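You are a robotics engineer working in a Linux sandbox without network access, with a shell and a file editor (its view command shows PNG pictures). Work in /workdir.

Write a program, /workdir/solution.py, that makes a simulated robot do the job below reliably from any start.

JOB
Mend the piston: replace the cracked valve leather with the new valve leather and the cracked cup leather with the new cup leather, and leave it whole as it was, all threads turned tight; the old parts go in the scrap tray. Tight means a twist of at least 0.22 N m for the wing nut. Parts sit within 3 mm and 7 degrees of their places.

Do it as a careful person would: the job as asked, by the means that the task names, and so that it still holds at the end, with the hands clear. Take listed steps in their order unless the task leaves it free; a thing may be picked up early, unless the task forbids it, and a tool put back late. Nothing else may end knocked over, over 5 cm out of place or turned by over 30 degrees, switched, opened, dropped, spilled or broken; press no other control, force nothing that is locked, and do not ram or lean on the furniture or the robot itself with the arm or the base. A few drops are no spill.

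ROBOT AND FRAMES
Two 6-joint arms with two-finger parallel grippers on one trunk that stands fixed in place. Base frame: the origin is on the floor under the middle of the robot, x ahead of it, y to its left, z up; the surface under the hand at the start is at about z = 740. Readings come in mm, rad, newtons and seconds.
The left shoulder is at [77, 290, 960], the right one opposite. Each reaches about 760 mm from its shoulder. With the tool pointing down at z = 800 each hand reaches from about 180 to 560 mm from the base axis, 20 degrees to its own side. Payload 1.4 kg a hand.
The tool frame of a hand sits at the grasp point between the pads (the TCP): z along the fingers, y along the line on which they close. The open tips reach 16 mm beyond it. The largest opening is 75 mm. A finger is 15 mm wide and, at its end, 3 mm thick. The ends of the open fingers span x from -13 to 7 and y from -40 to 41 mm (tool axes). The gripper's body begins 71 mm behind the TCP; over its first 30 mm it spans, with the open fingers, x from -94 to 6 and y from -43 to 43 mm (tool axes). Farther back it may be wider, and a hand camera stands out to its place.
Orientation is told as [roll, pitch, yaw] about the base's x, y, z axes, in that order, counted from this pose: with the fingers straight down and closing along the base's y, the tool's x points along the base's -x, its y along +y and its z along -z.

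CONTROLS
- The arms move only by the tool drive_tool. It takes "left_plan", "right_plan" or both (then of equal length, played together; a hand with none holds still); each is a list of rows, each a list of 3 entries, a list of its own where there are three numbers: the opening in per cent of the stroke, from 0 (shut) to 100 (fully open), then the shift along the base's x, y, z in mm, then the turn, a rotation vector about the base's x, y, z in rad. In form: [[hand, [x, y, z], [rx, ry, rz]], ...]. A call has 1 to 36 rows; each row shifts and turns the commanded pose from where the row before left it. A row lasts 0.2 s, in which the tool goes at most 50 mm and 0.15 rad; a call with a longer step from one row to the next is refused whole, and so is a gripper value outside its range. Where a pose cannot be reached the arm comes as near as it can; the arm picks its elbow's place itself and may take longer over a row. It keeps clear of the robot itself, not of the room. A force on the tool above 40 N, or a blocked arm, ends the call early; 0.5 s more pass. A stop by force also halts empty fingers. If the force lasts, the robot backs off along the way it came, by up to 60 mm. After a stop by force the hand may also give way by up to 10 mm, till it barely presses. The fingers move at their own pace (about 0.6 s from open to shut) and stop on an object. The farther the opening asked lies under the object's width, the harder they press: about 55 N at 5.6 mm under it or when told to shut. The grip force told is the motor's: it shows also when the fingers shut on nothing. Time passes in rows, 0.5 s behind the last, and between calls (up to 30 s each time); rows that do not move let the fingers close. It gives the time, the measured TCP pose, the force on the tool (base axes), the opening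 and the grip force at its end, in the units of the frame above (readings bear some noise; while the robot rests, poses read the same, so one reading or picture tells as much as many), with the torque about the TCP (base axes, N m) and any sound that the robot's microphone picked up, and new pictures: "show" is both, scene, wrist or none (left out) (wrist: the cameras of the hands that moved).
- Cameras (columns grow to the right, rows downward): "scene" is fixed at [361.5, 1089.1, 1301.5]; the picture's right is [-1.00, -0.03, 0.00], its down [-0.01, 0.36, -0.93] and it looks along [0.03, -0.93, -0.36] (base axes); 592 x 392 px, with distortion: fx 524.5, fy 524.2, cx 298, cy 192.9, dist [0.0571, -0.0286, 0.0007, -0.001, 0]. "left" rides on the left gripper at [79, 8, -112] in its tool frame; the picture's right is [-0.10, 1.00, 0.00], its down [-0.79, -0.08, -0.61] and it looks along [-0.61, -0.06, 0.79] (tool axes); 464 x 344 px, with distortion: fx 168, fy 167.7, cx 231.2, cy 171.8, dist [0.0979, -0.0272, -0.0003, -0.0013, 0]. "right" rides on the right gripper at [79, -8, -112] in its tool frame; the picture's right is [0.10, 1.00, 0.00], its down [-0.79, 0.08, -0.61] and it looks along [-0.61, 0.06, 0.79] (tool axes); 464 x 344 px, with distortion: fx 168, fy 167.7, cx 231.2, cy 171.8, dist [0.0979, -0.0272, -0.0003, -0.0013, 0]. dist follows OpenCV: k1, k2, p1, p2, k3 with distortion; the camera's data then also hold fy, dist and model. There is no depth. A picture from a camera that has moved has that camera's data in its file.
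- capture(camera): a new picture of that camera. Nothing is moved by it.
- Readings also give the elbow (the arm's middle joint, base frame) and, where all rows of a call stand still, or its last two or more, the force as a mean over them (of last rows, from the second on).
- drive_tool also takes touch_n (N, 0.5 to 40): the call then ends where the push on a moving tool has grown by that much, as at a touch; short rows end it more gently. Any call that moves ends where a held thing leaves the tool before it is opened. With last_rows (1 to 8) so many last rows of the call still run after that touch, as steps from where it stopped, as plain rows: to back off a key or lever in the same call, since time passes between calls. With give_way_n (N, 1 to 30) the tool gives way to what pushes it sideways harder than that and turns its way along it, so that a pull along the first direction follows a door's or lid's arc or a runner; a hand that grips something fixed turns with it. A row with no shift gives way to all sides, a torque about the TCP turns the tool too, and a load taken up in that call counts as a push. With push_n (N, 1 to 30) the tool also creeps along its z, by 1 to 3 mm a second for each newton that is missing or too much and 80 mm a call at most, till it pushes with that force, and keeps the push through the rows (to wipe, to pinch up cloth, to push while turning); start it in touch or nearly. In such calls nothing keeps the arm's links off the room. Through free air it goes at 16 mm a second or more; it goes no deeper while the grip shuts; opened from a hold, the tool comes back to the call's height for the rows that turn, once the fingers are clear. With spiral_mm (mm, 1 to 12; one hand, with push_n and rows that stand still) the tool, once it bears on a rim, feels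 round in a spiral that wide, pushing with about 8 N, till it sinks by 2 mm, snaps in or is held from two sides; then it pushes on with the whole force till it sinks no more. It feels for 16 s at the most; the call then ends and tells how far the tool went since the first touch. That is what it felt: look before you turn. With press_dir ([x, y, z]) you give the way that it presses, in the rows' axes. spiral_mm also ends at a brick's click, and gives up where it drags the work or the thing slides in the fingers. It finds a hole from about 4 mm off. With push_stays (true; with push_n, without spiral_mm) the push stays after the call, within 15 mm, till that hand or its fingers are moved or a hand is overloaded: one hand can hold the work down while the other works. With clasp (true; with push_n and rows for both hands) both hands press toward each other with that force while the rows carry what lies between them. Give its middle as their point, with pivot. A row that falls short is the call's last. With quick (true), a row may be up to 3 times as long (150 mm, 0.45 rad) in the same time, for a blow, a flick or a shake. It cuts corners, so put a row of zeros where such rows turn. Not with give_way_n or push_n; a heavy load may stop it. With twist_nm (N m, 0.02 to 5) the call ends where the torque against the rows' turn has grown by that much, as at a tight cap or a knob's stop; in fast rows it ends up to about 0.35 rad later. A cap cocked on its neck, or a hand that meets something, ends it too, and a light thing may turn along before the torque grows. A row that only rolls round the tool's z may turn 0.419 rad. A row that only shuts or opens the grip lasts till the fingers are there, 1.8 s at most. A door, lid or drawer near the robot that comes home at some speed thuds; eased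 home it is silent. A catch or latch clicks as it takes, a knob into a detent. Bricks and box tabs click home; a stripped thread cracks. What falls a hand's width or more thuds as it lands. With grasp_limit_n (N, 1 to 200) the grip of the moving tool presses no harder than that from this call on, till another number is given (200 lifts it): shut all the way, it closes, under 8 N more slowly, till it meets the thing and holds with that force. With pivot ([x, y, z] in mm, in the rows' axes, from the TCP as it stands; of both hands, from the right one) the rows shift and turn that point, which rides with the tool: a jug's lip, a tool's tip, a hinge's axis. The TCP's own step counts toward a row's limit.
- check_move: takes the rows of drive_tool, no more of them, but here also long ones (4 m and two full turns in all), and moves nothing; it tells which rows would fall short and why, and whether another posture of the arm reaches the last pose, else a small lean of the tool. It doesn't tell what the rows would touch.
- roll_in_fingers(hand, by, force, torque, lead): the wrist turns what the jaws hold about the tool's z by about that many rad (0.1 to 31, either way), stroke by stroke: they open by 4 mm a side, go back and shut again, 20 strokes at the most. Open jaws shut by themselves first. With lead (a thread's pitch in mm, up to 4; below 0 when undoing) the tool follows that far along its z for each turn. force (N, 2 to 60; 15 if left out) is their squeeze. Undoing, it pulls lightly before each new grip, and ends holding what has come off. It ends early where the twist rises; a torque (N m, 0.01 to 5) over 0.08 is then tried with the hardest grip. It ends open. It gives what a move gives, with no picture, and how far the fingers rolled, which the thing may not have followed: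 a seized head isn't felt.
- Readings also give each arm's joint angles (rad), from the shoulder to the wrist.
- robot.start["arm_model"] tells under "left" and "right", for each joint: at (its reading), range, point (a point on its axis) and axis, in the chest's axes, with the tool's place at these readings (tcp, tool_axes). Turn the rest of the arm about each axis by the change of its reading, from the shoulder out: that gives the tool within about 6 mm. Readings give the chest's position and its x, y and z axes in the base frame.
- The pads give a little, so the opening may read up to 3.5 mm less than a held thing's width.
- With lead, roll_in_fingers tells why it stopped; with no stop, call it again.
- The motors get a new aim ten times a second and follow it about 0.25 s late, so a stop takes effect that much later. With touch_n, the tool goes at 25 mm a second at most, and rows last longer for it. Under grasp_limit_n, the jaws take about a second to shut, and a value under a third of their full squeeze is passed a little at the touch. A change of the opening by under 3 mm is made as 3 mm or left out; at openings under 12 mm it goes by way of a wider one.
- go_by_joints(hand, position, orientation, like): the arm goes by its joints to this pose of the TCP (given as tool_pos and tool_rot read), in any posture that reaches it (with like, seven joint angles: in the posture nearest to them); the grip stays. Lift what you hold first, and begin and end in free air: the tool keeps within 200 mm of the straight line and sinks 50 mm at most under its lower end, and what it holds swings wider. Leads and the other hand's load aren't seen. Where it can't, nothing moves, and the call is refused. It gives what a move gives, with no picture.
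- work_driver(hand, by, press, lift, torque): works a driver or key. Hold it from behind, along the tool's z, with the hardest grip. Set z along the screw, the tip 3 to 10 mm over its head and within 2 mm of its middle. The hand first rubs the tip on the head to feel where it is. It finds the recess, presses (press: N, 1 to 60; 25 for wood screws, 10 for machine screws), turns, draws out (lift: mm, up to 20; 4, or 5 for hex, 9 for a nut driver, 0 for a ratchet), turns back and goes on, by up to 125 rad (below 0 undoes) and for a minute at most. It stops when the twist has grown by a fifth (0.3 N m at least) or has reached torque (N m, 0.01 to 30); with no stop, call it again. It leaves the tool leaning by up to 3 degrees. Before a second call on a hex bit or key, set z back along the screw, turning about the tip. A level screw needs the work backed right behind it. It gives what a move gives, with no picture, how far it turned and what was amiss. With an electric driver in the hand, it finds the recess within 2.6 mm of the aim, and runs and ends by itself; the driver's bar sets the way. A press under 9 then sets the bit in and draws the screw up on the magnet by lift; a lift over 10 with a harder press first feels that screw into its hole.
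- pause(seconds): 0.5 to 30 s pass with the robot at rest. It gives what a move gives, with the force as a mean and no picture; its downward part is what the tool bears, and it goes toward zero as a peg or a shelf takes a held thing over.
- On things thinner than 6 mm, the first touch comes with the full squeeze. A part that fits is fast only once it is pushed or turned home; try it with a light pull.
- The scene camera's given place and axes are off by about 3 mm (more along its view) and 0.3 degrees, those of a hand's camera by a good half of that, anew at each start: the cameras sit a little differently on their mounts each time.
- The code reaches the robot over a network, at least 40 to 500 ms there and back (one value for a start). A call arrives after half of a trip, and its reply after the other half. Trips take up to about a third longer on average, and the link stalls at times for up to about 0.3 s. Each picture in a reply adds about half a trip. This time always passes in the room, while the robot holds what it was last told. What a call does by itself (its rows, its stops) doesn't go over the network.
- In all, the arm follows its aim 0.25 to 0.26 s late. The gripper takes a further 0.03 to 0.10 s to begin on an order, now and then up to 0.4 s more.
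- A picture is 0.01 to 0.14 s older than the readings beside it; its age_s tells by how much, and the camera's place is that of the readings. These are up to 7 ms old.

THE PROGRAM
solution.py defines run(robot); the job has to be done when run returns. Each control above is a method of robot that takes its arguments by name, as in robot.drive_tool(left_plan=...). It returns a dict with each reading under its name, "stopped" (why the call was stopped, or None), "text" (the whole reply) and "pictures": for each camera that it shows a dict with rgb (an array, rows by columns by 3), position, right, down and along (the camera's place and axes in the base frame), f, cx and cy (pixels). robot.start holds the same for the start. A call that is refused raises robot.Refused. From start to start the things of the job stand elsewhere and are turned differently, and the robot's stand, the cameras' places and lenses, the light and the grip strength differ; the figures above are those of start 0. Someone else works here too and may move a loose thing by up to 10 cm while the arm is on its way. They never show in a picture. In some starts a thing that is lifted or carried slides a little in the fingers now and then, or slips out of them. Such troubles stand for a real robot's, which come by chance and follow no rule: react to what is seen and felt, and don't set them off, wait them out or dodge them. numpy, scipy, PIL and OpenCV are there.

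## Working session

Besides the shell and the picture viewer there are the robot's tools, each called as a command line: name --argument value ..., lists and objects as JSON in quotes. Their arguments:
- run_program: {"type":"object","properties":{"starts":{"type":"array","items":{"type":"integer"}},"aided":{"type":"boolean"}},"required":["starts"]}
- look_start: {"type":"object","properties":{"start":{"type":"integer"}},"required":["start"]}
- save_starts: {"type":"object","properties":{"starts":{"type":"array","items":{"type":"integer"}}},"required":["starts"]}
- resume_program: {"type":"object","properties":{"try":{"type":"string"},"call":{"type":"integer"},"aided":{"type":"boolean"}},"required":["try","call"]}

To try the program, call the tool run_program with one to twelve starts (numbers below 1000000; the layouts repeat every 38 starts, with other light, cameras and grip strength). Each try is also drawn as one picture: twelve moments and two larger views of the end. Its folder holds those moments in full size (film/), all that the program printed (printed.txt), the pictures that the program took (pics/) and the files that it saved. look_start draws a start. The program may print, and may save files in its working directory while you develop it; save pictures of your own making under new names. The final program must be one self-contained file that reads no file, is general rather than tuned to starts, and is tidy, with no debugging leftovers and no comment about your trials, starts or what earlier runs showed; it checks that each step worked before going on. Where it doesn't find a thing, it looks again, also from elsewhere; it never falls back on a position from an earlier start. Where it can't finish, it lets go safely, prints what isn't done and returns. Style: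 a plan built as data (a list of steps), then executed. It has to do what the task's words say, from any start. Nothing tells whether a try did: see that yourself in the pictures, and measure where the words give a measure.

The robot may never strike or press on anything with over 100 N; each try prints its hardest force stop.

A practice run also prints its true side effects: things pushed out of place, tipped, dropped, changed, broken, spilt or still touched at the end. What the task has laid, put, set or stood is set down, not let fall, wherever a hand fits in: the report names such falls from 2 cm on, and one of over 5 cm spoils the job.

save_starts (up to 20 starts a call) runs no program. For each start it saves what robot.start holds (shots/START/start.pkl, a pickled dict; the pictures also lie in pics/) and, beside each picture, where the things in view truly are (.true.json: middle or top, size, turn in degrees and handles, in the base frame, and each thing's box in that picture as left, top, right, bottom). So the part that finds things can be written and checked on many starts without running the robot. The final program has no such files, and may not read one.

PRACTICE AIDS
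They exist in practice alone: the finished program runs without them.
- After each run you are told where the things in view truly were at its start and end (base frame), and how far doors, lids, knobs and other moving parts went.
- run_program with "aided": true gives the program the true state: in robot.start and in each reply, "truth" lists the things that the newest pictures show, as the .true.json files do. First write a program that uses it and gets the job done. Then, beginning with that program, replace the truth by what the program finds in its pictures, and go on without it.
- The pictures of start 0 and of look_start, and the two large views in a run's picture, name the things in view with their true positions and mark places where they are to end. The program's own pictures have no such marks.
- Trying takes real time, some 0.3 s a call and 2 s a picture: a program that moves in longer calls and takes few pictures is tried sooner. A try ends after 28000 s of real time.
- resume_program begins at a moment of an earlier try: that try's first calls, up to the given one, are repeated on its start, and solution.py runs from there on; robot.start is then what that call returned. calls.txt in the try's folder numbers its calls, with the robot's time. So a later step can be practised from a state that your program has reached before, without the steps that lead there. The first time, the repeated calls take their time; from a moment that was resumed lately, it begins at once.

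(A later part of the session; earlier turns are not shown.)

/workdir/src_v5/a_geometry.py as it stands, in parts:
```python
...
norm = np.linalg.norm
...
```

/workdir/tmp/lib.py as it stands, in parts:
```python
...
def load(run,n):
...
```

run_program --starts '[57,58,60,62,63,65,66,68,69,70,73,74]'

```text
start 57: the program ran to its end; ended at 985 s after 443 calls; force stops 0; side effects: none; picture: runs/036_start57/film.png
truly, at the start (base frame, mm): new valve leather middle [510.0, 103.0, 772.0], turned -104.0 degrees; valve seat middle [435.0, -120.0, 783.0], turned -90.0 degrees; new cup leather middle [567.0, -57.0, 754.0], turned 21.0 degrees; wing nut middle [435.0, -120.0, 808.0], turned -90.0 degrees; cracked valve leather middle [435.0, -120.0, 772.0], turned -90.0 degrees; cracked cup leather middle [435.0, -120.0, 789.0], turned -90.0 degrees; scrap tray top [455.0, -305.0, 744.0], turned -90.0 degrees; scrap tray middle [455.0, -305.0, 754.0], turned -90.0 degrees; peg board middle [551.0, 93.0, 759.0], turned -104.0 degrees
truly, at the end (base frame, mm): new valve leather middle [436.0, -120.0, 772.0], turned -87.0 degrees; valve seat middle [435.0, -120.0, 783.0], turned -56.0 degrees; new cup leather middle [435.0, -119.0, 789.0], turned 11.0 degrees; wing nut middle [435.0, -120.0, 808.0], turned -92.0 degrees; cracked valve leather middle [471.0, -337.0, 746.0], turned -151.0 degrees; cracked cup leather middle [444.0, -275.0, 751.0], turned -119.0 degrees; scrap tray top [455.0, -305.0, 744.0], turned -90.0 degrees; scrap tray middle [455.0, -305.0, 754.0], turned -90.0 degrees
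While trying to take off the valve seat: the valve seat slipped out of the fingers.
While trying to put the new valve leather on the rod: the right hand does not go down to its place.
The piston is mended.

start 58: the program ran to its end; ended at 845 s after 381 calls; force stops 0; side effects: none; picture: runs/036_start58/film.png
truly, at the start (base frame, mm): new valve leather middle [489.0, 158.0, 772.0], turned -108.0 degrees; new cup leather middle [410.0, 54.0, 753.0], turned 52.0 degrees; wing nut middle [435.0, -70.0, 808.0], turned -90.0 degrees; cracked valve leather middle [435.0, -70.0, 772.0], turned -90.0 degrees; cracked cup leather middle [435.0, -70.0, 789.0], turned -90.0 degrees; scrap tray top [455.0, -255.0, 744.0], turned -90.0 degrees; scrap tray middle [455.0, -255.0, 754.0], turned -90.0 degrees; peg board middle [530.0, 145.0, 759.0], turned -108.0 degrees
truly, at the end (base frame, mm): new valve leather middle [436.0, -71.0, 772.0], turned -124.0 degrees; valve seat middle [434.0, -71.0, 783.0], turned -95.0 degrees; new cup leather middle [435.0, -71.0, 789.0], turned 47.0 degrees; wing nut middle [435.0, -70.0, 808.0], turned -97.0 degrees; cracked valve leather middle [442.0, -284.0, 746.0], turned -90.0 degrees; cracked cup leather middle [470.0, -226.0, 751.0], turned -91.0 degrees; scrap tray top [455.0, -255.0, 744.0], turned -90.0 degrees; scrap tray middle [455.0, -255.0, 754.0], turned -90.0 degrees; peg board middle [530.0, 145.0, 759.0], turned -108.0 degrees
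The piston is mended.

start 60: the program ran to its end; ended at 878 s after 381 calls; force stops 0; side effects: none; picture: runs/036_start60/film.png
truly, at the start (base frame, mm): new valve leather middle [451.0, 158.0, 772.0], turned -91.0 degrees; valve seat middle [435.0, -20.0, 783.0], turned -90.0 degrees; new cup leather middle [334.0, 142.0, 747.0], turned 80.0 degrees; wing nut middle [435.0, -20.0, 808.0], turned -90.0 degrees; cracked cup leather middle [435.0, -20.0, 789.0], turned -90.0 degrees; scrap tray top [455.0, -205.0, 744.0], turned -90.0 degrees; scrap tray middle [455.0, -205.0, 754.0], turned -90.0 degrees; peg board middle [493.0, 157.0, 759.0], turned -91.0 degrees
truly, at the end (base frame, mm): new valve leather middle [436.0, -21.0, 772.0], turned -110.0 degrees; valve seat middle [435.0, -20.0, 783.0], turned -73.0 degrees; new cup leather middle [435.0, -20.0, 789.0], turned 73.0 degrees; wing nut middle [435.0, -20.0, 808.0], turned -91.0 degrees; cracked valve leather middle [442.0, -237.0, 746.0], turned -92.0 degrees; cracked cup leather middle [471.0, -175.0, 751.0], turned -90.0 degrees; scrap tray top [455.0, -205.0, 744.0], turned -90.0 degrees; scrap tray middle [455.0, -205.0, 754.0], turned -90.0 degrees; peg board middle [493.0, 157.0, 759.0], turned -91.0 degrees
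The piston is mended.

start 62: the program ran to its end; ended at 1068 s after 414 calls; force stops 0; side effects: none; picture: runs/036_start62/film.png
truly, at the start (base frame, mm): new valve leather middle [561.0, 244.0, 772.0], turned -87.0 degrees; valve seat middle [485.0, 30.0, 783.0], turned -90.0 degrees; new cup leather middle [572.0, 104.0, 754.0], turned 84.0 degrees; wing nut middle [485.0, 30.0, 808.0], turned -90.0 degrees; cracked valve leather middle [485.0, 30.0, 772.0], turned -90.0 degrees; cracked cup leather middle [485.0, 30.0, 789.0], turned -90.0 degrees; scrap tray top [505.0, -155.0, 744.0], turned -90.0 degrees; scrap tray middle [505.0, -155.0, 754.0], turned -90.0 degrees; peg board middle [603.0, 246.0, 759.0], turned -87.0 degrees
truly, at the end (base frame, mm): new valve leather middle [485.0, 30.0, 772.0], turned -51.0 degrees; valve seat middle [485.0, 30.0, 783.0], turned -117.0 degrees; new cup leather middle [485.0, 30.0, 789.0], turned 76.0 degrees; wing nut middle [485.0, 30.0, 808.0], turned -87.0 degrees; cracked valve leather middle [488.0, -188.0, 746.0], turned -110.0 degrees; cracked cup leather middle [520.0, -125.0, 751.0], turned -122.0 degrees; scrap tray top [505.0, -155.0, 744.0], turned -90.0 degrees; scrap tray middle [505.0, -155.0, 754.0], turned -90.0 degrees; peg board middle [603.0, 246.0, 759.0], turned -87.0 degrees
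While trying to put the valve seat back: the valve seat is no longer where it was.
While trying to turn the wing nut tight: the fingers did not close on the wing nut.
The piston is mended.

start 63: the program ran to its end; ended at 834 s after 379 calls; force stops 0; side effects: none; picture: runs/036_start63/film.png
truly, at the start (base frame, mm): new valve leather middle [405.0, 203.0, 772.0], turned -115.0 degrees; valve seat middle [435.0, -20.0, 783.0], turned -90.0 degrees; new cup leather middle [517.0, -39.0, 747.0], turned 163.0 degrees; wing nut middle [435.0, -20.0, 808.0], turned -90.0 degrees; cracked valve leather middle [435.0, -20.0, 772.0], turned -90.0 degrees; cracked cup leather middle [435.0, -20.0, 789.0], turned -90.0 degrees; scrap tray top [455.0, -205.0, 744.0], turned -90.0 degrees; scrap tray middle [455.0, -205.0, 754.0], turned -90.0 degrees; peg board middle [444.0, 185.0, 759.0], turned -115.0 degrees
truly, at the end (base frame, mm): new valve leather middle [435.0, -20.0, 772.0], turned -161.0 degrees; valve seat middle [435.0, -20.0, 783.0], turned -123.0 degrees; new cup leather middle [435.0, -20.0, 789.0], turned 128.0 degrees; wing nut middle [435.0, -20.0, 808.0], turned -95.0 degrees; cracked valve leather middle [470.0, -236.0, 746.0], turned -149.0 degrees; cracked cup leather middle [443.0, -174.0, 751.0], turned -107.0 degrees; scrap tray top [455.0, -205.0, 744.0], turned -90.0 degrees; scrap tray middle [455.0, -205.0, 754.0], turned -90.0 degrees; peg board middle [444.0, 185.0, 759.0], turned -115.0 degrees
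The piston is mended.

start 65: the program ran to its end; ended at 1036 s after 402 calls; force stops 0; side effects: none; picture: runs/036_start65/film.png
truly, at the start (base frame, mm): new valve leather middle [597.0, 232.0, 772.0], turned -93.0 degrees; valve seat middle [485.0, 80.0, 783.0], turned -90.0 degrees; new cup leather middle [391.0, 149.0, 747.0], turned 59.0 degrees; wing nut middle [485.0, 80.0, 808.0], turned -90.0 degrees; cracked valve leather middle [485.0, 80.0, 772.0], turned -90.0 degrees; cracked cup leather middle [485.0, 80.0, 789.0], turned -90.0 degrees; scrap tray top [505.0, -105.0, 744.0], turned -90.0 degrees; scrap tray middle [505.0, -105.0, 754.0], turned -90.0 degrees; peg board middle [639.0, 229.0, 759.0], turned -93.0 degrees
truly, at the end (base frame, mm): cracked valve leather middle [490.0, -137.0, 746.0], turned -138.0 degrees; cracked cup leather middle [522.0, -75.0, 751.0], turned -104.0 degrees; scrap tray top [505.0, -105.0, 744.0], turned -90.0 degrees; scrap tray middle [505.0, -105.0, 754.0], turned -90.0 degrees; peg board middle [639.0, 229.0, 759.0], turned -93.0 degrees
The piston is mended.

start 66: the program ran to its end; ended at 967 s after 374 calls; force stops 0; side effects: none; picture: runs/036_start66/film.png
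truly, at the start (base frame, mm): new valve leather middle [336.0, 161.0, 772.0], turned -84.0 degrees; valve seat middle [435.0, -20.0, 783.0], turned -90.0 degrees; new cup leather middle [302.0, 46.0, 754.0], turned 68.0 degrees; wing nut middle [435.0, -20.0, 808.0], turned -90.0 degrees; cracked valve leather middle [435.0, -20.0, 772.0], turned -90.0 degrees; cracked cup leather middle [435.0, -20.0, 789.0], turned -90.0 degrees; scrap tray top [455.0, -205.0, 744.0], turned -90.0 degrees; peg board middle [379.0, 165.0, 759.0], turned -84.0 degrees; scrap tray middle [455.0, -205.0, 754.0], turned -90.0 degrees; pump piston leaflet middle [697.0, -40.0, 873.0], turned -81.0 degrees
truly, at the end (base frame, mm): new valve leather middle [435.0, -21.0, 772.0], turned -35.0 degrees; valve seat middle [435.0, -20.0, 783.0], turned -103.0 degrees; new cup leather middle [435.0, -21.0, 789.0], turned 83.0 degrees; wing nut middle [435.0, -20.0, 808.0], turned -99.0 degrees; cracked valve leather middle [470.0, -236.0, 746.0], turned -144.0 degrees; cracked cup leather middle [442.0, -176.0, 751.0], turned -101.0 degrees; scrap tray top [455.0, -205.0, 744.0], turned -90.0 degrees; peg board middle [379.0, 165.0, 759.0], turned -84.0 degrees; scrap tray middle [455.0, -205.0, 754.0], turned -90.0 degrees
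The piston is mended.

start 68: the program ran to its end; ended at 858 s after 384 calls; force stops 0; side effects: none; picture: runs/036_start68/film.png
truly, at the start (base frame, mm): new valve leather middle [378.0, 66.0, 772.0], turned -71.0 degrees; valve seat middle [435.0, -120.0, 783.0], turned -90.0 degrees; new cup leather middle [476.0, -44.0, 755.0], turned 103.0 degrees; wing nut middle [435.0, -120.0, 808.0], turned -90.0 degrees; cracked valve leather middle [435.0, -120.0, 772.0], turned -90.0 degrees; cracked cup leather middle [435.0, -120.0, 789.0], turned -90.0 degrees; scrap tray top [455.0, -305.0, 744.0], turned -90.0 degrees; scrap tray middle [455.0, -305.0, 754.0], turned -90.0 degrees; peg board middle [418.0, 80.0, 759.0], turned -71.0 degrees
truly, at the end (base frame, mm): new valve leather middle [435.0, -120.0, 772.0], turned -74.0 degrees; valve seat middle [435.0, -121.0, 783.0], turned -110.0 degrees; new cup leather middle [435.0, -120.0, 789.0], turned 27.0 degrees; wing nut middle [435.0, -120.0, 808.0], turned -91.0 degrees; cracked valve leather middle [469.0, -275.0, 746.0], turned -87.0 degrees; cracked cup leather middle [445.0, -336.0, 751.0], turned -125.0 degrees; scrap tray top [455.0, -305.0, 744.0], turned -90.0 degrees; scrap tray middle [455.0, -305.0, 754.0], turned -90.0 degrees; peg board middle [418.0, 80.0, 759.0], turned -71.0 degrees
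The piston is mended.

start 69: the program ran to its end; ended at 847 s after 387 calls; force stops 0; side effects: none; picture: runs/036_start69/film.png
truly, at the start (base frame, mm): new valve leather middle [530.0, 71.0, 772.0], turned -85.0 degrees; valve seat middle [485.0, -120.0, 783.0], turned -90.0 degrees; new cup leather middle [401.0, 135.0, 747.0], turned 61.0 degrees; wing nut middle [485.0, -120.0, 808.0], turned -90.0 degrees; cracked valve leather middle [485.0, -120.0, 772.0], turned -90.0 degrees; cracked cup leather middle [485.0, -120.0, 789.0], turned -90.0 degrees; scrap tray top [505.0, -305.0, 744.0], turned -90.0 degrees; scrap tray middle [505.0, -305.0, 754.0], turned -90.0 degrees; peg board middle [572.0, 75.0, 759.0], turned -85.0 degrees
truly, at the end (base frame, mm): new valve leather middle [485.0, -121.0, 772.0], turned -58.0 degrees; valve seat middle [485.0, -120.0, 783.0], turned -112.0 degrees; new cup leather middle [485.0, -121.0, 789.0], turned 97.0 degrees; wing nut middle [485.0, -120.0, 808.0], turned -93.0 degrees; cracked valve leather middle [492.0, -337.0, 746.0], turned -87.0 degrees; cracked cup leather middle [521.0, -273.0, 751.0], turned -79.0 degrees; scrap tray top [505.0, -305.0, 744.0], turned -90.0 degrees; scrap tray middle [505.0, -305.0, 754.0], turned -90.0 degrees
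The piston is mended.

start 70: the program ran to its end; ended at 1011 s after 395 calls; force stops 0; side effects: none; picture: runs/036_start70/film.png
truly, at the start (base frame, mm): new valve leather middle [502.0, 186.0, 772.0], turned -96.0 degrees; valve seat middle [435.0, -20.0, 783.0], turned -90.0 degrees; new cup leather middle [527.0, 49.0, 755.0], turned -20.0 degrees; wing nut middle [435.0, -20.0, 808.0], turned -90.0 degrees; cracked valve leather middle [435.0, -20.0, 772.0], turned -90.0 degrees; cracked cup leather middle [435.0, -20.0, 789.0], turned -90.0 degrees; scrap tray top [455.0, -205.0, 744.0], turned -90.0 degrees; scrap tray middle [455.0, -205.0, 754.0], turned -90.0 degrees; peg board middle [544.0, 182.0, 759.0], turned -96.0 degrees
truly, at the end (base frame, mm): new valve leather middle [436.0, -21.0, 772.0], turned 110.0 degrees; valve seat middle [435.0, -21.0, 783.0], turned -78.0 degrees; new cup leather middle [436.0, -20.0, 789.0], turned -39.0 degrees; wing nut middle [435.0, -20.0, 808.0], turned -95.0 degrees; cracked valve leather middle [471.0, -175.0, 746.0], turned -103.0 degrees; cracked cup leather middle [440.0, -237.0, 751.0], turned -114.0 degrees; scrap tray top [455.0, -205.0, 744.0], turned -90.0 degrees; scrap tray middle [455.0, -205.0, 754.0], turned -90.0 degrees; peg board middle [544.0, 182.0, 759.0], turned -96.0 degrees
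The piston is mended.

start 73: the program ran to its end; ended at 879 s after 391 calls; force stops 0; side effects: none; picture: runs/036_start73/film.png
truly, at the start (base frame, mm): new valve leather middle [414.0, 211.0, 772.0], turned -76.0 degrees; valve seat middle [485.0, 30.0, 783.0], turned -90.0 degrees; new cup leather middle [580.0, 31.0, 747.0], turned -79.0 degrees; wing nut middle [485.0, 30.0, 808.0], turned -90.0 degrees; cracked valve leather middle [485.0, 30.0, 772.0], turned -90.0 degrees; cracked cup leather middle [485.0, 30.0, 789.0], turned -90.0 degrees; scrap tray top [505.0, -155.0, 744.0], turned -90.0 degrees; scrap tray middle [505.0, -155.0, 754.0], turned -90.0 degrees; peg board middle [455.0, 221.0, 759.0], turned -76.0 degrees
truly, at the end (base frame, mm): new valve leather middle [485.0, 30.0, 772.0], turned -66.0 degrees; valve seat middle [485.0, 30.0, 783.0], turned -79.0 degrees; new cup leather middle [485.0, 30.0, 789.0], turned -117.0 degrees; wing nut middle [485.0, 30.0, 808.0], turned -93.0 degrees; cracked valve leather middle [518.0, -187.0, 746.0], turned -74.0 degrees; cracked cup leather middle [520.0, -125.0, 751.0], turned -102.0 degrees; scrap tray top [505.0, -155.0, 744.0], turned -90.0 degrees; peg board middle [455.0, 221.0, 759.0], turned -76.0 degrees; scrap tray middle [505.0, -155.0, 754.0], turned -90.0 degrees
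The piston is mended.

start 74: the program ran to its end; ended at 925 s after 371 calls; force stops 0; side effects: none; picture: runs/036_start74/film.png
truly, at the start (base frame, mm): new valve leather middle [381.0, 124.0, 772.0], turned -82.0 degrees; valve seat middle [435.0, -70.0, 783.0], turned -90.0 degrees; new cup leather middle [328.0, -6.0, 747.0], turned 125.0 degrees; wing nut middle [435.0, -70.0, 808.0], turned -90.0 degrees; cracked valve leather middle [435.0, -70.0, 772.0], turned -90.0 degrees; cracked cup leather middle [435.0, -70.0, 789.0], turned -90.0 degrees; scrap tray top [455.0, -255.0, 744.0], turned -90.0 degrees; peg board middle [423.0, 130.0, 759.0], turned -82.0 degrees; scrap tray middle [455.0, -255.0, 754.0], turned -90.0 degrees
truly, at the end (base frame, mm): new valve leather middle [435.0, -70.0, 772.0], turned -42.0 degrees; valve seat middle [435.0, -70.0, 783.0], turned -117.0 degrees; new cup leather middle [435.0, -70.0, 789.0], turned 127.0 degrees; wing nut middle [435.0, -70.0, 808.0], turned -102.0 degrees; cracked valve leather middle [470.0, -226.0, 746.0], turned -86.0 degrees; cracked cup leather middle [442.0, -286.0, 751.0], turned -119.0 degrees; scrap tray top [455.0, -255.0, 744.0], turned -90.0 degrees; scrap tray middle [455.0, -255.0, 754.0], turned -90.0 degrees; peg board middle [423.0, 130.0, 759.0], turned -82.0 degrees
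The piston is mended.
```

```bash
cd /workdir; python3 - <<'E'
import glob,json,os,cv2
import numpy as np
rows=[]
for run,c in (('036_start65',(485,80,790)),('034_start46',(485,30,790))):
    fs=sorted(glob.glob(f'/workdir/runs/{run}/pics/*.json')); good=[]
    for f in fs:
        j=json.load(open(f)); d=np.array(c)-j['position']; z=d@j['along']
        if 'scene' in f or z<40 or np.linalg.norm(d)>300: continue
        u=j['cx']+j['f']*(d@j['right'])/z; v=j['cy']+j['f']*(d@j['down'])/z
        if 30<u<434 and 20<v<324: good.append((f,u,v,z))
    n=len(good); pick=[good[i] for i in (1,n-38,n-34,n-30,n-27,n-24,n-20,n-17,n-2,n-1)]
    tiles=[]
    for f,u,v,z in pick:
        im=cv2.imread(f[:-5]+'.png'); s=int(168*120/z)
        t=cv2.resize(cv2.getRectSubPix(im,(s,s),(float(u),float(v))),(230,230),interpolation=cv2.INTER_CUBIC)
        cv2.putText(t,run[9:]+' '+os.path.basename(f)[:5],(3,16),0,.55,(255,255,255),2); tiles.append(t)
    rows+= [np.hstack(tiles[:5]),np.hstack(tiles[5:])]
cv2.imwrite('/workdir/tmp/check_65_46.png',np.vstack(rows))
E
```

```text
(no output)
```

View /workdir/tmp/check_65_46.png

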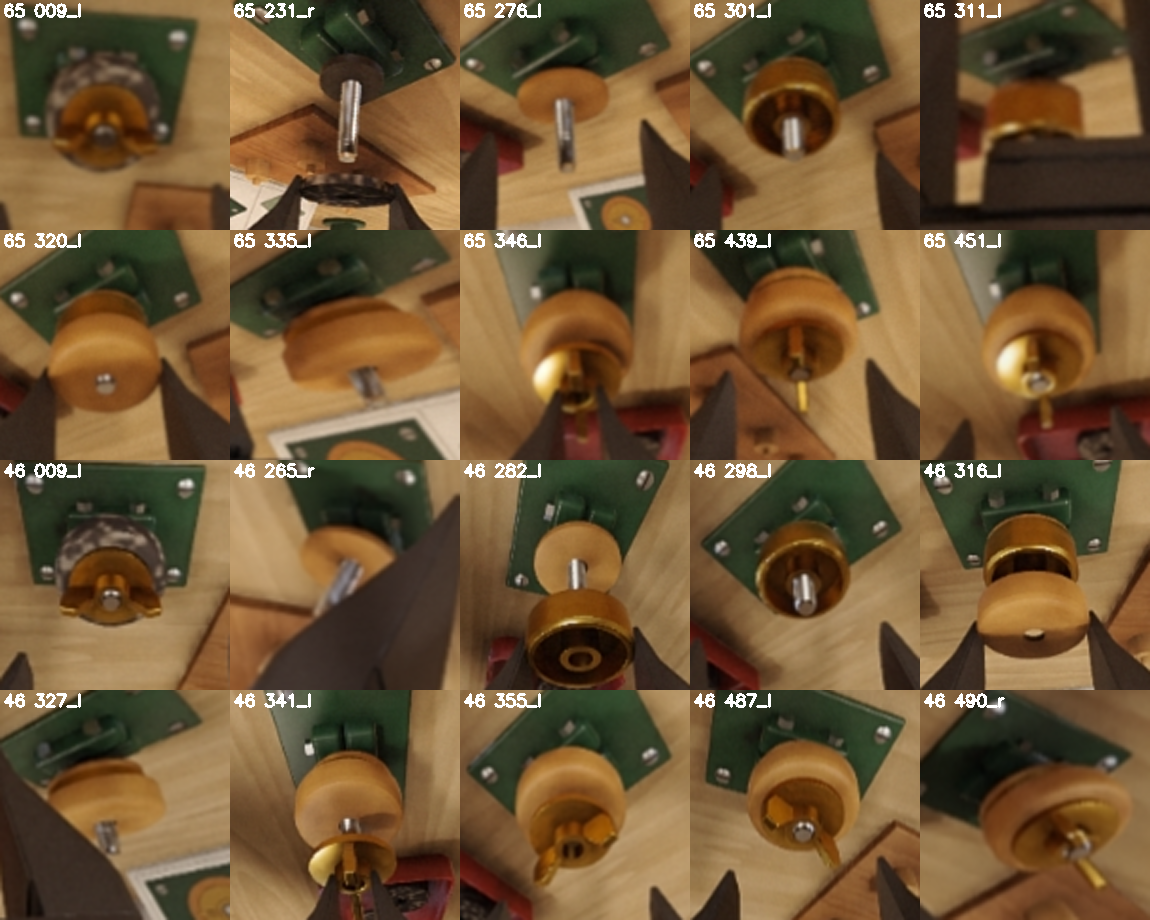

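run_program --starts '[3837,7602,11403,19011,38013,76016,114017,190018,380021,570023,760026,950034]'

```text
start 3837: the program ran to its end; ended at 849 s after 376 calls; force stops 0; side effects: none; picture: runs/037_start3837/film.png
truly, at the start (base frame, mm): new valve leather middle [457.0, 171.0, 772.0], turned -95.0 degrees; valve seat middle [435.0, -70.0, 783.0], turned -90.0 degrees; new cup leather middle [524.0, -100.0, 747.0], turned -174.0 degrees; wing nut middle [435.0, -70.0, 808.0], turned -90.0 degrees; cracked valve leather middle [435.0, -70.0, 772.0], turned -90.0 degrees; cracked cup leather middle [435.0, -70.0, 789.0], turned -90.0 degrees; scrap tray top [455.0, -255.0, 744.0], turned -90.0 degrees; scrap tray middle [455.0, -255.0, 754.0], turned -90.0 degrees; peg board middle [499.0, 168.0, 759.0], turned -95.0 degrees
truly, at the end (base frame, mm): new valve leather middle [436.0, -70.0, 772.0], turned -99.0 degrees; valve seat middle [435.0, -70.0, 783.0], turned -60.0 degrees; new cup leather middle [436.0, -70.0, 789.0], turned 174.0 degrees; wing nut middle [435.0, -70.0, 808.0], turned -98.0 degrees; cracked valve leather middle [470.0, -225.0, 746.0], turned -102.0 degrees; cracked cup leather middle [442.0, -288.0, 751.0], turned -120.0 degrees; scrap tray top [455.0, -255.0, 744.0], turned -90.0 degrees; scrap tray middle [455.0, -255.0, 754.0], turned -90.0 degrees; peg board middle [499.0, 168.0, 759.0], turned -95.0 degrees
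The piston is mended.

start 7602: the program ran to its end; ended at 822 s after 372 calls; force stops 0; side effects: none; picture: runs/037_start7602/film.png
truly, at the start (base frame, mm): new valve leather middle [417.0, 148.0, 772.0], turned -102.0 degrees; valve seat middle [435.0, -70.0, 783.0], turned -90.0 degrees; new cup leather middle [355.0, 225.0, 747.0], turned -74.0 degrees; wing nut middle [435.0, -70.0, 808.0], turned -90.0 degrees; cracked valve leather middle [435.0, -70.0, 772.0], turned -90.0 degrees; cracked cup leather middle [435.0, -70.0, 789.0], turned -90.0 degrees; scrap tray top [455.0, -255.0, 744.0], turned -90.0 degrees; peg board middle [459.0, 139.0, 759.0], turned -102.0 degrees; scrap tray middle [455.0, -255.0, 754.0], turned -90.0 degrees
truly, at the end (base frame, mm): new valve leather middle [436.0, -70.0, 772.0], turned -87.0 degrees; valve seat middle [434.0, -70.0, 783.0], turned -83.0 degrees; new cup leather middle [435.0, -70.0, 789.0], turned -59.0 degrees; wing nut middle [435.0, -70.0, 808.0], turned -97.0 degrees; cracked valve leather middle [470.0, -226.0, 746.0], turned -103.0 degrees; cracked cup leather middle [441.0, -287.0, 751.0], turned -121.0 degrees; scrap tray top [455.0, -255.0, 744.0], turned -90.0 degrees; scrap tray middle [455.0, -255.0, 754.0], turned -90.0 degrees; peg board middle [459.0, 139.0, 759.0], turned -102.0 degrees
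The piston is mended.

start 11403: the program ran to its end; ended at 852 s after 375 calls; force stops 0; side effects: none; picture: runs/037_start11403/film.png
truly, at the start (base frame, mm): new valve leather middle [383.0, 196.0, 772.0], turned -69.0 degrees; valve seat middle [435.0, -20.0, 783.0], turned -90.0 degrees; new cup leather middle [514.0, 72.0, 747.0], turned -45.0 degrees; wing nut middle [435.0, -20.0, 808.0], turned -90.0 degrees; cracked valve leather middle [435.0, -20.0, 772.0], turned -90.0 degrees; cracked cup leather middle [435.0, -20.0, 789.0], turned -90.0 degrees; scrap tray top [455.0, -205.0, 744.0], turned -90.0 degrees; scrap tray middle [455.0, -205.0, 754.0], turned -90.0 degrees; peg board middle [423.0, 211.0, 759.0], turned -69.0 degrees
truly, at the end (base frame, mm): new valve leather middle [435.0, -20.0, 772.0], turned -54.0 degrees; valve seat middle [435.0, -20.0, 783.0], turned -119.0 degrees; new cup leather middle [435.0, -20.0, 789.0], turned -32.0 degrees; wing nut middle [435.0, -20.0, 808.0], turned -91.0 degrees; cracked valve leather middle [470.0, -236.0, 746.0], turned -151.0 degrees; cracked cup leather middle [444.0, -175.0, 751.0], turned -105.0 degrees; scrap tray top [455.0, -205.0, 744.0], turned -90.0 degrees; peg board middle [423.0, 211.0, 759.0], turned -69.0 degrees; scrap tray middle [455.0, -205.0, 754.0], turned -90.0 degrees
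The piston is mended.

start 19011: the program ran to its end; ended at 976 s after 397 calls; force stops 0; side effects: none; picture: runs/037_start19011/film.png
truly, at the start (base frame, mm): new valve leather middle [502.0, 174.0, 772.0], turned -96.0 degrees; valve seat middle [485.0, -70.0, 783.0], turned -90.0 degrees; new cup leather middle [386.0, 114.0, 747.0], turned -61.0 degrees; wing nut middle [485.0, -70.0, 808.0], turned -90.0 degrees; cracked valve leather middle [485.0, -70.0, 772.0], turned -90.0 degrees; cracked cup leather middle [485.0, -70.0, 789.0], turned -90.0 degrees; scrap tray top [505.0, -255.0, 744.0], turned -90.0 degrees; scrap tray middle [505.0, -255.0, 754.0], turned -90.0 degrees; peg board middle [544.0, 170.0, 759.0], turned -96.0 degrees
truly, at the end (base frame, mm): new valve leather middle [486.0, -70.0, 772.0], turned -82.0 degrees; valve seat middle [485.0, -70.0, 783.0], turned -111.0 degrees; new cup leather middle [485.0, -70.0, 789.0], turned -30.0 degrees; wing nut middle [485.0, -70.0, 808.0], turned -90.0 degrees; cracked valve leather middle [491.0, -286.0, 746.0], turned -102.0 degrees; cracked cup leather middle [521.0, -225.0, 751.0], turned -93.0 degrees; scrap tray top [505.0, -255.0, 744.0], turned -90.0 degrees; scrap tray middle [505.0, -255.0, 754.0], turned -90.0 degrees; peg board middle [544.0, 170.0, 759.0], turned -96.0 degrees
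While trying to put the wing nut back: the wing nut slipped out of the fingers.
The piston is mended.

start 38013: the program ran to its end; ended at 950 s after 384 calls; force stops 0; side effects: none; picture: runs/037_start38013/film.png
truly, at the start (base frame, mm): new valve leather middle [475.0, 189.0, 772.0], turned -86.0 degrees; new cup leather middle [348.0, 206.0, 747.0], turned 106.0 degrees; wing nut middle [435.0, -20.0, 808.0], turned -90.0 degrees; cracked cup leather middle [435.0, -20.0, 789.0], turned -90.0 degrees; scrap tray top [455.0, -205.0, 744.0], turned -90.0 degrees; scrap tray middle [455.0, -205.0, 754.0], turned -90.0 degrees; peg board middle [517.0, 192.0, 759.0], turned -86.0 degrees
truly, at the end (base frame, mm): new valve leather middle [436.0, -20.0, 772.0], turned -66.0 degrees; new cup leather middle [435.0, -20.0, 789.0], turned 88.0 degrees; wing nut middle [435.0, -20.0, 808.0], turned -97.0 degrees; cracked valve leather middle [441.0, -174.0, 746.0], turned -115.0 degrees; cracked cup leather middle [474.0, -237.0, 751.0], turned -153.0 degrees; scrap tray top [455.0, -205.0, 744.0], turned -90.0 degrees; scrap tray middle [455.0, -205.0, 754.0], turned -90.0 degrees; peg board middle [517.0, 192.0, 759.0], turned -86.0 degrees
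The piston is mended.

start 76016: the program ran to its end; ended at 890 s after 396 calls; force stops 0; side effects: none; picture: runs/037_start76016/film.png
truly, at the start (base frame, mm): new valve leather middle [356.0, 160.0, 772.0], turned -71.0 degrees; valve seat middle [435.0, -70.0, 783.0], turned -90.0 degrees; new cup leather middle [343.0, -50.0, 747.0], turned -18.0 degrees; wing nut middle [435.0, -70.0, 808.0], turned -90.0 degrees; cracked valve leather middle [435.0, -70.0, 772.0], turned -90.0 degrees; cracked cup leather middle [435.0, -70.0, 789.0], turned -90.0 degrees; scrap tray top [455.0, -255.0, 744.0], turned -90.0 degrees; peg board middle [396.0, 174.0, 759.0], turned -71.0 degrees; scrap tray middle [455.0, -255.0, 754.0], turned -90.0 degrees; pump piston leaflet middle [681.0, -83.0, 873.0], turned -97.0 degrees
truly, at the end (base frame, mm): new valve leather middle [435.0, -70.0, 772.0], turned -113.0 degrees; valve seat middle [436.0, -71.0, 783.0], turned -113.0 degrees; new cup leather middle [436.0, -71.0, 789.0], turned -30.0 degrees; wing nut middle [435.0, -70.0, 808.0], turned -94.0 degrees; cracked valve leather middle [443.0, -287.0, 746.0], turned -89.0 degrees; cracked cup leather middle [469.0, -225.0, 751.0], turned -90.0 degrees; scrap tray top [455.0, -255.0, 744.0], turned -90.0 degrees; scrap tray middle [455.0, -255.0, 754.0], turned -90.0 degrees; peg board middle [396.0, 174.0, 759.0], turned -71.0 degrees
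The piston is mended.

start 114017: the program ran to its end; ended at 938 s after 421 calls; force stops 0; side effects: none; picture: runs/037_start114017/film.png
truly, at the start (base frame, mm): new valve leather middle [471.0, 265.0, 772.0], turned -79.0 degrees; new cup leather middle [603.0, 122.0, 747.0], turned 74.0 degrees; wing nut middle [435.0, 80.0, 808.0], turned -90.0 degrees; cracked cup leather middle [435.0, 80.0, 789.0], turned -90.0 degrees; scrap tray top [455.0, -105.0, 744.0], turned -90.0 degrees; scrap tray middle [455.0, -105.0, 754.0], turned -90.0 degrees; peg board middle [513.0, 273.0, 759.0], turned -79.0 degrees
truly, at the end (base frame, mm): new cup leather middle [435.0, 80.0, 789.0], turned 92.0 degrees; wing nut middle [435.0, 80.0, 808.0], turned -101.0 degrees; cracked valve leather middle [442.0, -138.0, 746.0], turned -118.0 degrees; cracked cup leather middle [470.0, -77.0, 751.0], turned -98.0 degrees; scrap tray top [455.0, -105.0, 744.0], turned -90.0 degrees; peg board middle [513.0, 273.0, 759.0], turned -79.0 degrees; scrap tray middle [455.0, -105.0, 754.0], turned -90.0 degrees
The piston is mended.

start 190018: the program ran to its end; ended at 966 s after 413 calls; force stops 0; side effects: none; picture: runs/037_start190018/film.png
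truly, at the start (base frame, mm): new valve leather middle [538.0, 172.0, 772.0], turned -83.0 degrees; valve seat middle [435.0, -20.0, 783.0], turned -90.0 degrees; new cup leather middle [345.0, 187.0, 747.0], turned 14.0 degrees; wing nut middle [435.0, -20.0, 808.0], turned -90.0 degrees; cracked valve leather middle [435.0, -20.0, 772.0], turned -90.0 degrees; cracked cup leather middle [435.0, -20.0, 789.0], turned -90.0 degrees; scrap tray top [455.0, -205.0, 744.0], turned -90.0 degrees; scrap tray middle [455.0, -205.0, 754.0], turned -90.0 degrees; peg board middle [580.0, 177.0, 759.0], turned -83.0 degrees
truly, at the end (base frame, mm): new valve leather middle [435.0, -20.0, 772.0], turned -146.0 degrees; valve seat middle [435.0, -20.0, 783.0], turned -102.0 degrees; new cup leather middle [435.0, -20.0, 789.0], turned 42.0 degrees; wing nut middle [435.0, -20.0, 808.0], turned -99.0 degrees; cracked valve leather middle [442.0, -236.0, 746.0], turned -109.0 degrees; cracked cup leather middle [469.0, -174.0, 751.0], turned -90.0 degrees; scrap tray top [455.0, -205.0, 744.0], turned -90.0 degrees; scrap tray middle [455.0, -205.0, 754.0], turned -90.0 degrees; peg board middle [580.0, 177.0, 759.0], turned -83.0 degrees
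While trying to put the wing nut back: the wing nut slipped out of the fingers.
The piston is mended.

start 380021: the program ran to its end; ended at 868 s after 387 calls; force stops 0; side effects: none; picture: runs/037_start380021/film.png
truly, at the start (base frame, mm): new valve leather middle [515.0, 106.0, 772.0], turned -92.0 degrees; new cup leather middle [340.0, 101.0, 747.0], turned -180.0 degrees; wing nut middle [435.0, -70.0, 808.0], turned -90.0 degrees; cracked cup leather middle [435.0, -70.0, 789.0], turned -90.0 degrees; scrap tray top [455.0, -255.0, 744.0], turned -90.0 degrees; scrap tray middle [455.0, -255.0, 754.0], turned -90.0 degrees; peg board middle [557.0, 104.0, 759.0], turned -92.0 degrees
truly, at the end (base frame, mm): new valve leather middle [436.0, -70.0, 772.0], turned -119.0 degrees; valve seat middle [435.0, -70.0, 783.0], turned -111.0 degrees; new cup leather middle [435.0, -70.0, 789.0], turned 152.0 degrees; wing nut middle [435.0, -70.0, 808.0], turned -92.0 degrees; cracked valve leather middle [441.0, -285.0, 746.0], turned -104.0 degrees; cracked cup leather middle [470.0, -226.0, 751.0], turned -88.0 degrees; scrap tray top [455.0, -255.0, 744.0], turned -90.0 degrees; scrap tray middle [455.0, -255.0, 754.0], turned -90.0 degrees
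The piston is mended.

start 570023: the program ran to its end; ended at 853 s after 368 calls; force stops 0; side effects: none; picture: runs/037_start570023/film.png
truly, at the start (base frame, mm): new valve leather middle [422.0, 228.0, 772.0], turned -117.0 degrees; valve seat middle [435.0, -20.0, 783.0], turned -90.0 degrees; new cup leather middle [301.0, 157.0, 747.0], turned 179.0 degrees; wing nut middle [435.0, -20.0, 808.0], turned -90.0 degrees; cracked valve leather middle [435.0, -20.0, 772.0], turned -90.0 degrees; cracked cup leather middle [435.0, -20.0, 789.0], turned -90.0 degrees; scrap tray top [455.0, -205.0, 744.0], turned -90.0 degrees; peg board middle [460.0, 209.0, 759.0], turned -117.0 degrees; scrap tray middle [455.0, -205.0, 754.0], turned -90.0 degrees
truly, at the end (base frame, mm): new valve leather middle [436.0, -21.0, 772.0], turned -78.0 degrees; valve seat middle [435.0, -20.0, 783.0], turned -98.0 degrees; new cup leather middle [435.0, -20.0, 789.0], turned 154.0 degrees; wing nut middle [435.0, -20.0, 808.0], turned -101.0 degrees; cracked valve leather middle [469.0, -174.0, 746.0], turned -88.0 degrees; cracked cup leather middle [446.0, -236.0, 751.0], turned -114.0 degrees; scrap tray top [455.0, -205.0, 744.0], turned -90.0 degrees; scrap tray middle [455.0, -205.0, 754.0], turned -90.0 degrees; peg board middle [460.0, 209.0, 759.0], turned -117.0 degrees
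The piston is mended.

start 760026: the program ran to its end; ended at 1011 s after 413 calls; force stops 0; side effects: none; picture: runs/037_start760026/film.png
truly, at the start (base frame, mm): new valve leather middle [299.0, 263.0, 772.0], turned -73.0 degrees; new cup leather middle [388.0, 164.0, 757.0], turned -150.0 degrees; wing nut middle [435.0, 80.0, 808.0], turned -90.0 degrees; cracked cup leather middle [435.0, 80.0, 789.0], turned -90.0 degrees; scrap tray top [455.0, -105.0, 744.0], turned -90.0 degrees; peg board middle [340.0, 275.0, 759.0], turned -73.0 degrees; scrap tray middle [455.0, -105.0, 754.0], turned -90.0 degrees; pump piston leaflet middle [686.0, 61.0, 873.0], turned -90.0 degrees
truly, at the end (base frame, mm): new cup leather middle [435.0, 80.0, 789.0], turned -174.0 degrees; wing nut middle [435.0, 80.0, 808.0], turned -107.0 degrees; cracked valve leather middle [468.0, -139.0, 746.0], turned -90.0 degrees; cracked cup leather middle [469.0, -75.0, 751.0], turned -105.0 degrees; scrap tray top [455.0, -105.0, 744.0], turned -90.0 degrees; peg board middle [340.0, 275.0, 759.0], turned -73.0 degrees; scrap tray middle [455.0, -105.0, 754.0], turned -90.0 degrees
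While trying to put the valve seat back: the valve seat is no longer where it was.
The piston is mended.

start 950034: the program ran to its end; ended at 1098 s after 441 calls; force stops 0; side effects: none; picture: runs/037_start950034/film.png
truly, at the start (base frame, mm): new valve leather middle [512.0, 171.0, 772.0], turned -101.0 degrees; valve seat middle [485.0, -70.0, 783.0], turned -90.0 degrees; new cup leather middle [394.0, 68.0, 747.0], turned 159.0 degrees; wing nut middle [485.0, -70.0, 808.0], turned -90.0 degrees; cracked valve leather middle [485.0, -70.0, 772.0], turned -90.0 degrees; cracked cup leather middle [485.0, -70.0, 789.0], turned -90.0 degrees; scrap tray top [505.0, -255.0, 744.0], turned -90.0 degrees; scrap tray middle [505.0, -255.0, 754.0], turned -90.0 degrees; peg board middle [554.0, 163.0, 759.0], turned -101.0 degrees
truly, at the end (base frame, mm): new valve leather middle [486.0, -70.0, 772.0], turned -125.0 degrees; valve seat middle [484.0, -71.0, 783.0], turned -91.0 degrees; new cup leather middle [484.0, -71.0, 789.0], turned 156.0 degrees; wing nut middle [485.0, -70.0, 808.0], turned -97.0 degrees; cracked valve leather middle [493.0, -284.0, 746.0], turned -106.0 degrees; cracked cup leather middle [523.0, -224.0, 751.0], turned -92.0 degrees; scrap tray top [505.0, -255.0, 744.0], turned -90.0 degrees; scrap tray middle [505.0, -255.0, 754.0], turned -90.0 degrees; peg board middle [554.0, 163.0, 759.0], turned -101.0 degrees
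While trying to put the new valve leather on the rod: the way chosen for the new valve leather no longer fits.
While trying to put the wing nut back: the wing nut slipped out of the fingers.
The piston is mended.
```

```bash
cd /workdir; md5sum solution.py runs/037_start3837/solution.py; F="runs/034_*/printed.txt runs/036_*/printed.txt runs/037_*/printed.txt"; echo mended $(grep -l 'is mended' $F | wc -l) slip-tries $(grep -l -E 'slipped' $F | wc -l) slips $(cat $F | grep -c slipped); cat $F | grep While | sed 's/^[^:]*: //' | cut -c1-70 | sort | uniq -c; python3 - <<'E'
import glob,json,os,cv2
import numpy as np
rows=[]
for run,c in (('037_start38013',(435,-20,790)),('037_start114017',(435,80,790)),('037_start760026',(435,80,790))):
    fs=sorted(glob.glob(f'/workdir/runs/{run}/pics/*.json')); good=[]
    for f in fs:
        j=json.load(open(f)); d=np.array(c)-j['position']; z=d@j['along']
        if 'scene' in f or z<40 or np.linalg.norm(d)>200: continue
        u=j['cx']+j['f']*(d@j['right'])/z; v=j['cy']+j['f']*(d@j['down'])/z
        if 170<u<294 and 20<v<230: good.append((f,u,v,z))
    n=len(good); tiles=[]
    for f,u,v,z in [good[i] for i in (n-32,n-29,n-26,n-23,n-19,n-1)]:
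        im=cv2.imread(f[:-5]+'.png'); s=int(168*120/z)
        t=cv2.resize(cv2.getRectSubPix(im,(s,s),(float(u),float(v))),(180,180),interpolation=cv2.INTER_CUBIC)
        cv2.putText(t,run[9:]+' '+os.path.basename(f)[:5],(3,16),0,.5,(255,255,255),2); tiles.append(t)
    rows.append(np.hstack(tiles))
cv2.imwrite('/workdir/tmp/check_037.png',np.vstack(rows))
E
```

```text
6eee31d1cb0dd29d337fa45228303121  solution.py
6eee31d1cb0dd29d337fa45228303121  runs/037_start3837/solution.py
mended 36 slip-tries 11 slips 13
      1 no hand can get at the new cup leather.
      1 the fingers did not close on the wing nut.
      1 the hand was held up at the wing nut (stopped in row 10 (right hand): 
      2 the new cup leather is no longer where it was.
      2 the right hand does not go down to its place.
      3 the valve seat is no longer where it was.
      6 the valve seat slipped out of the fingers.
      1 the way chosen for the new cup leather no longer fits.
      1 the way chosen for the new valve leather no longer fits.
      2 the wing nut is no longer where it was.
      7 the wing nut slipped out of the fingers.
```

View /workdir/tmp/check_037.png

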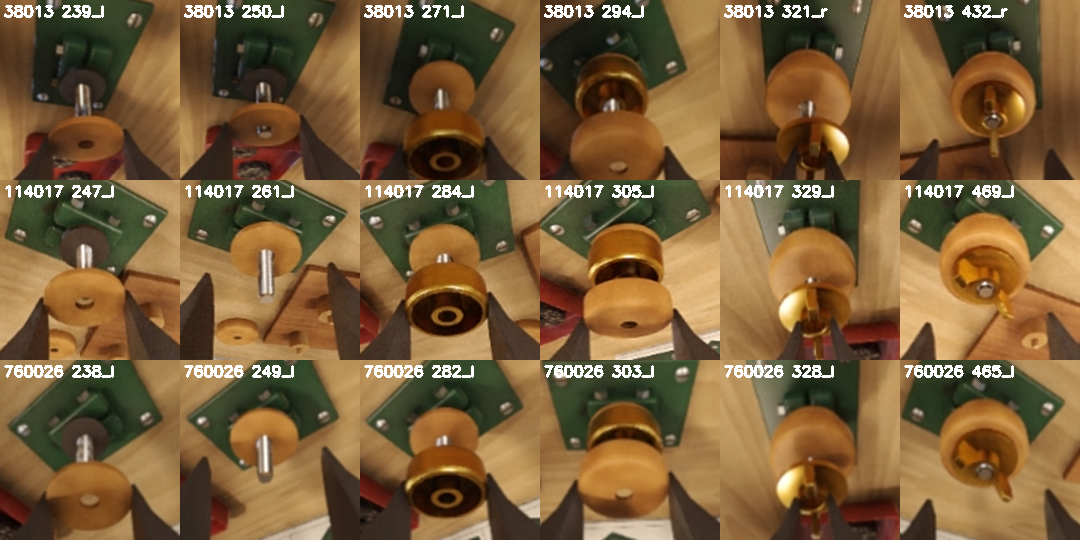

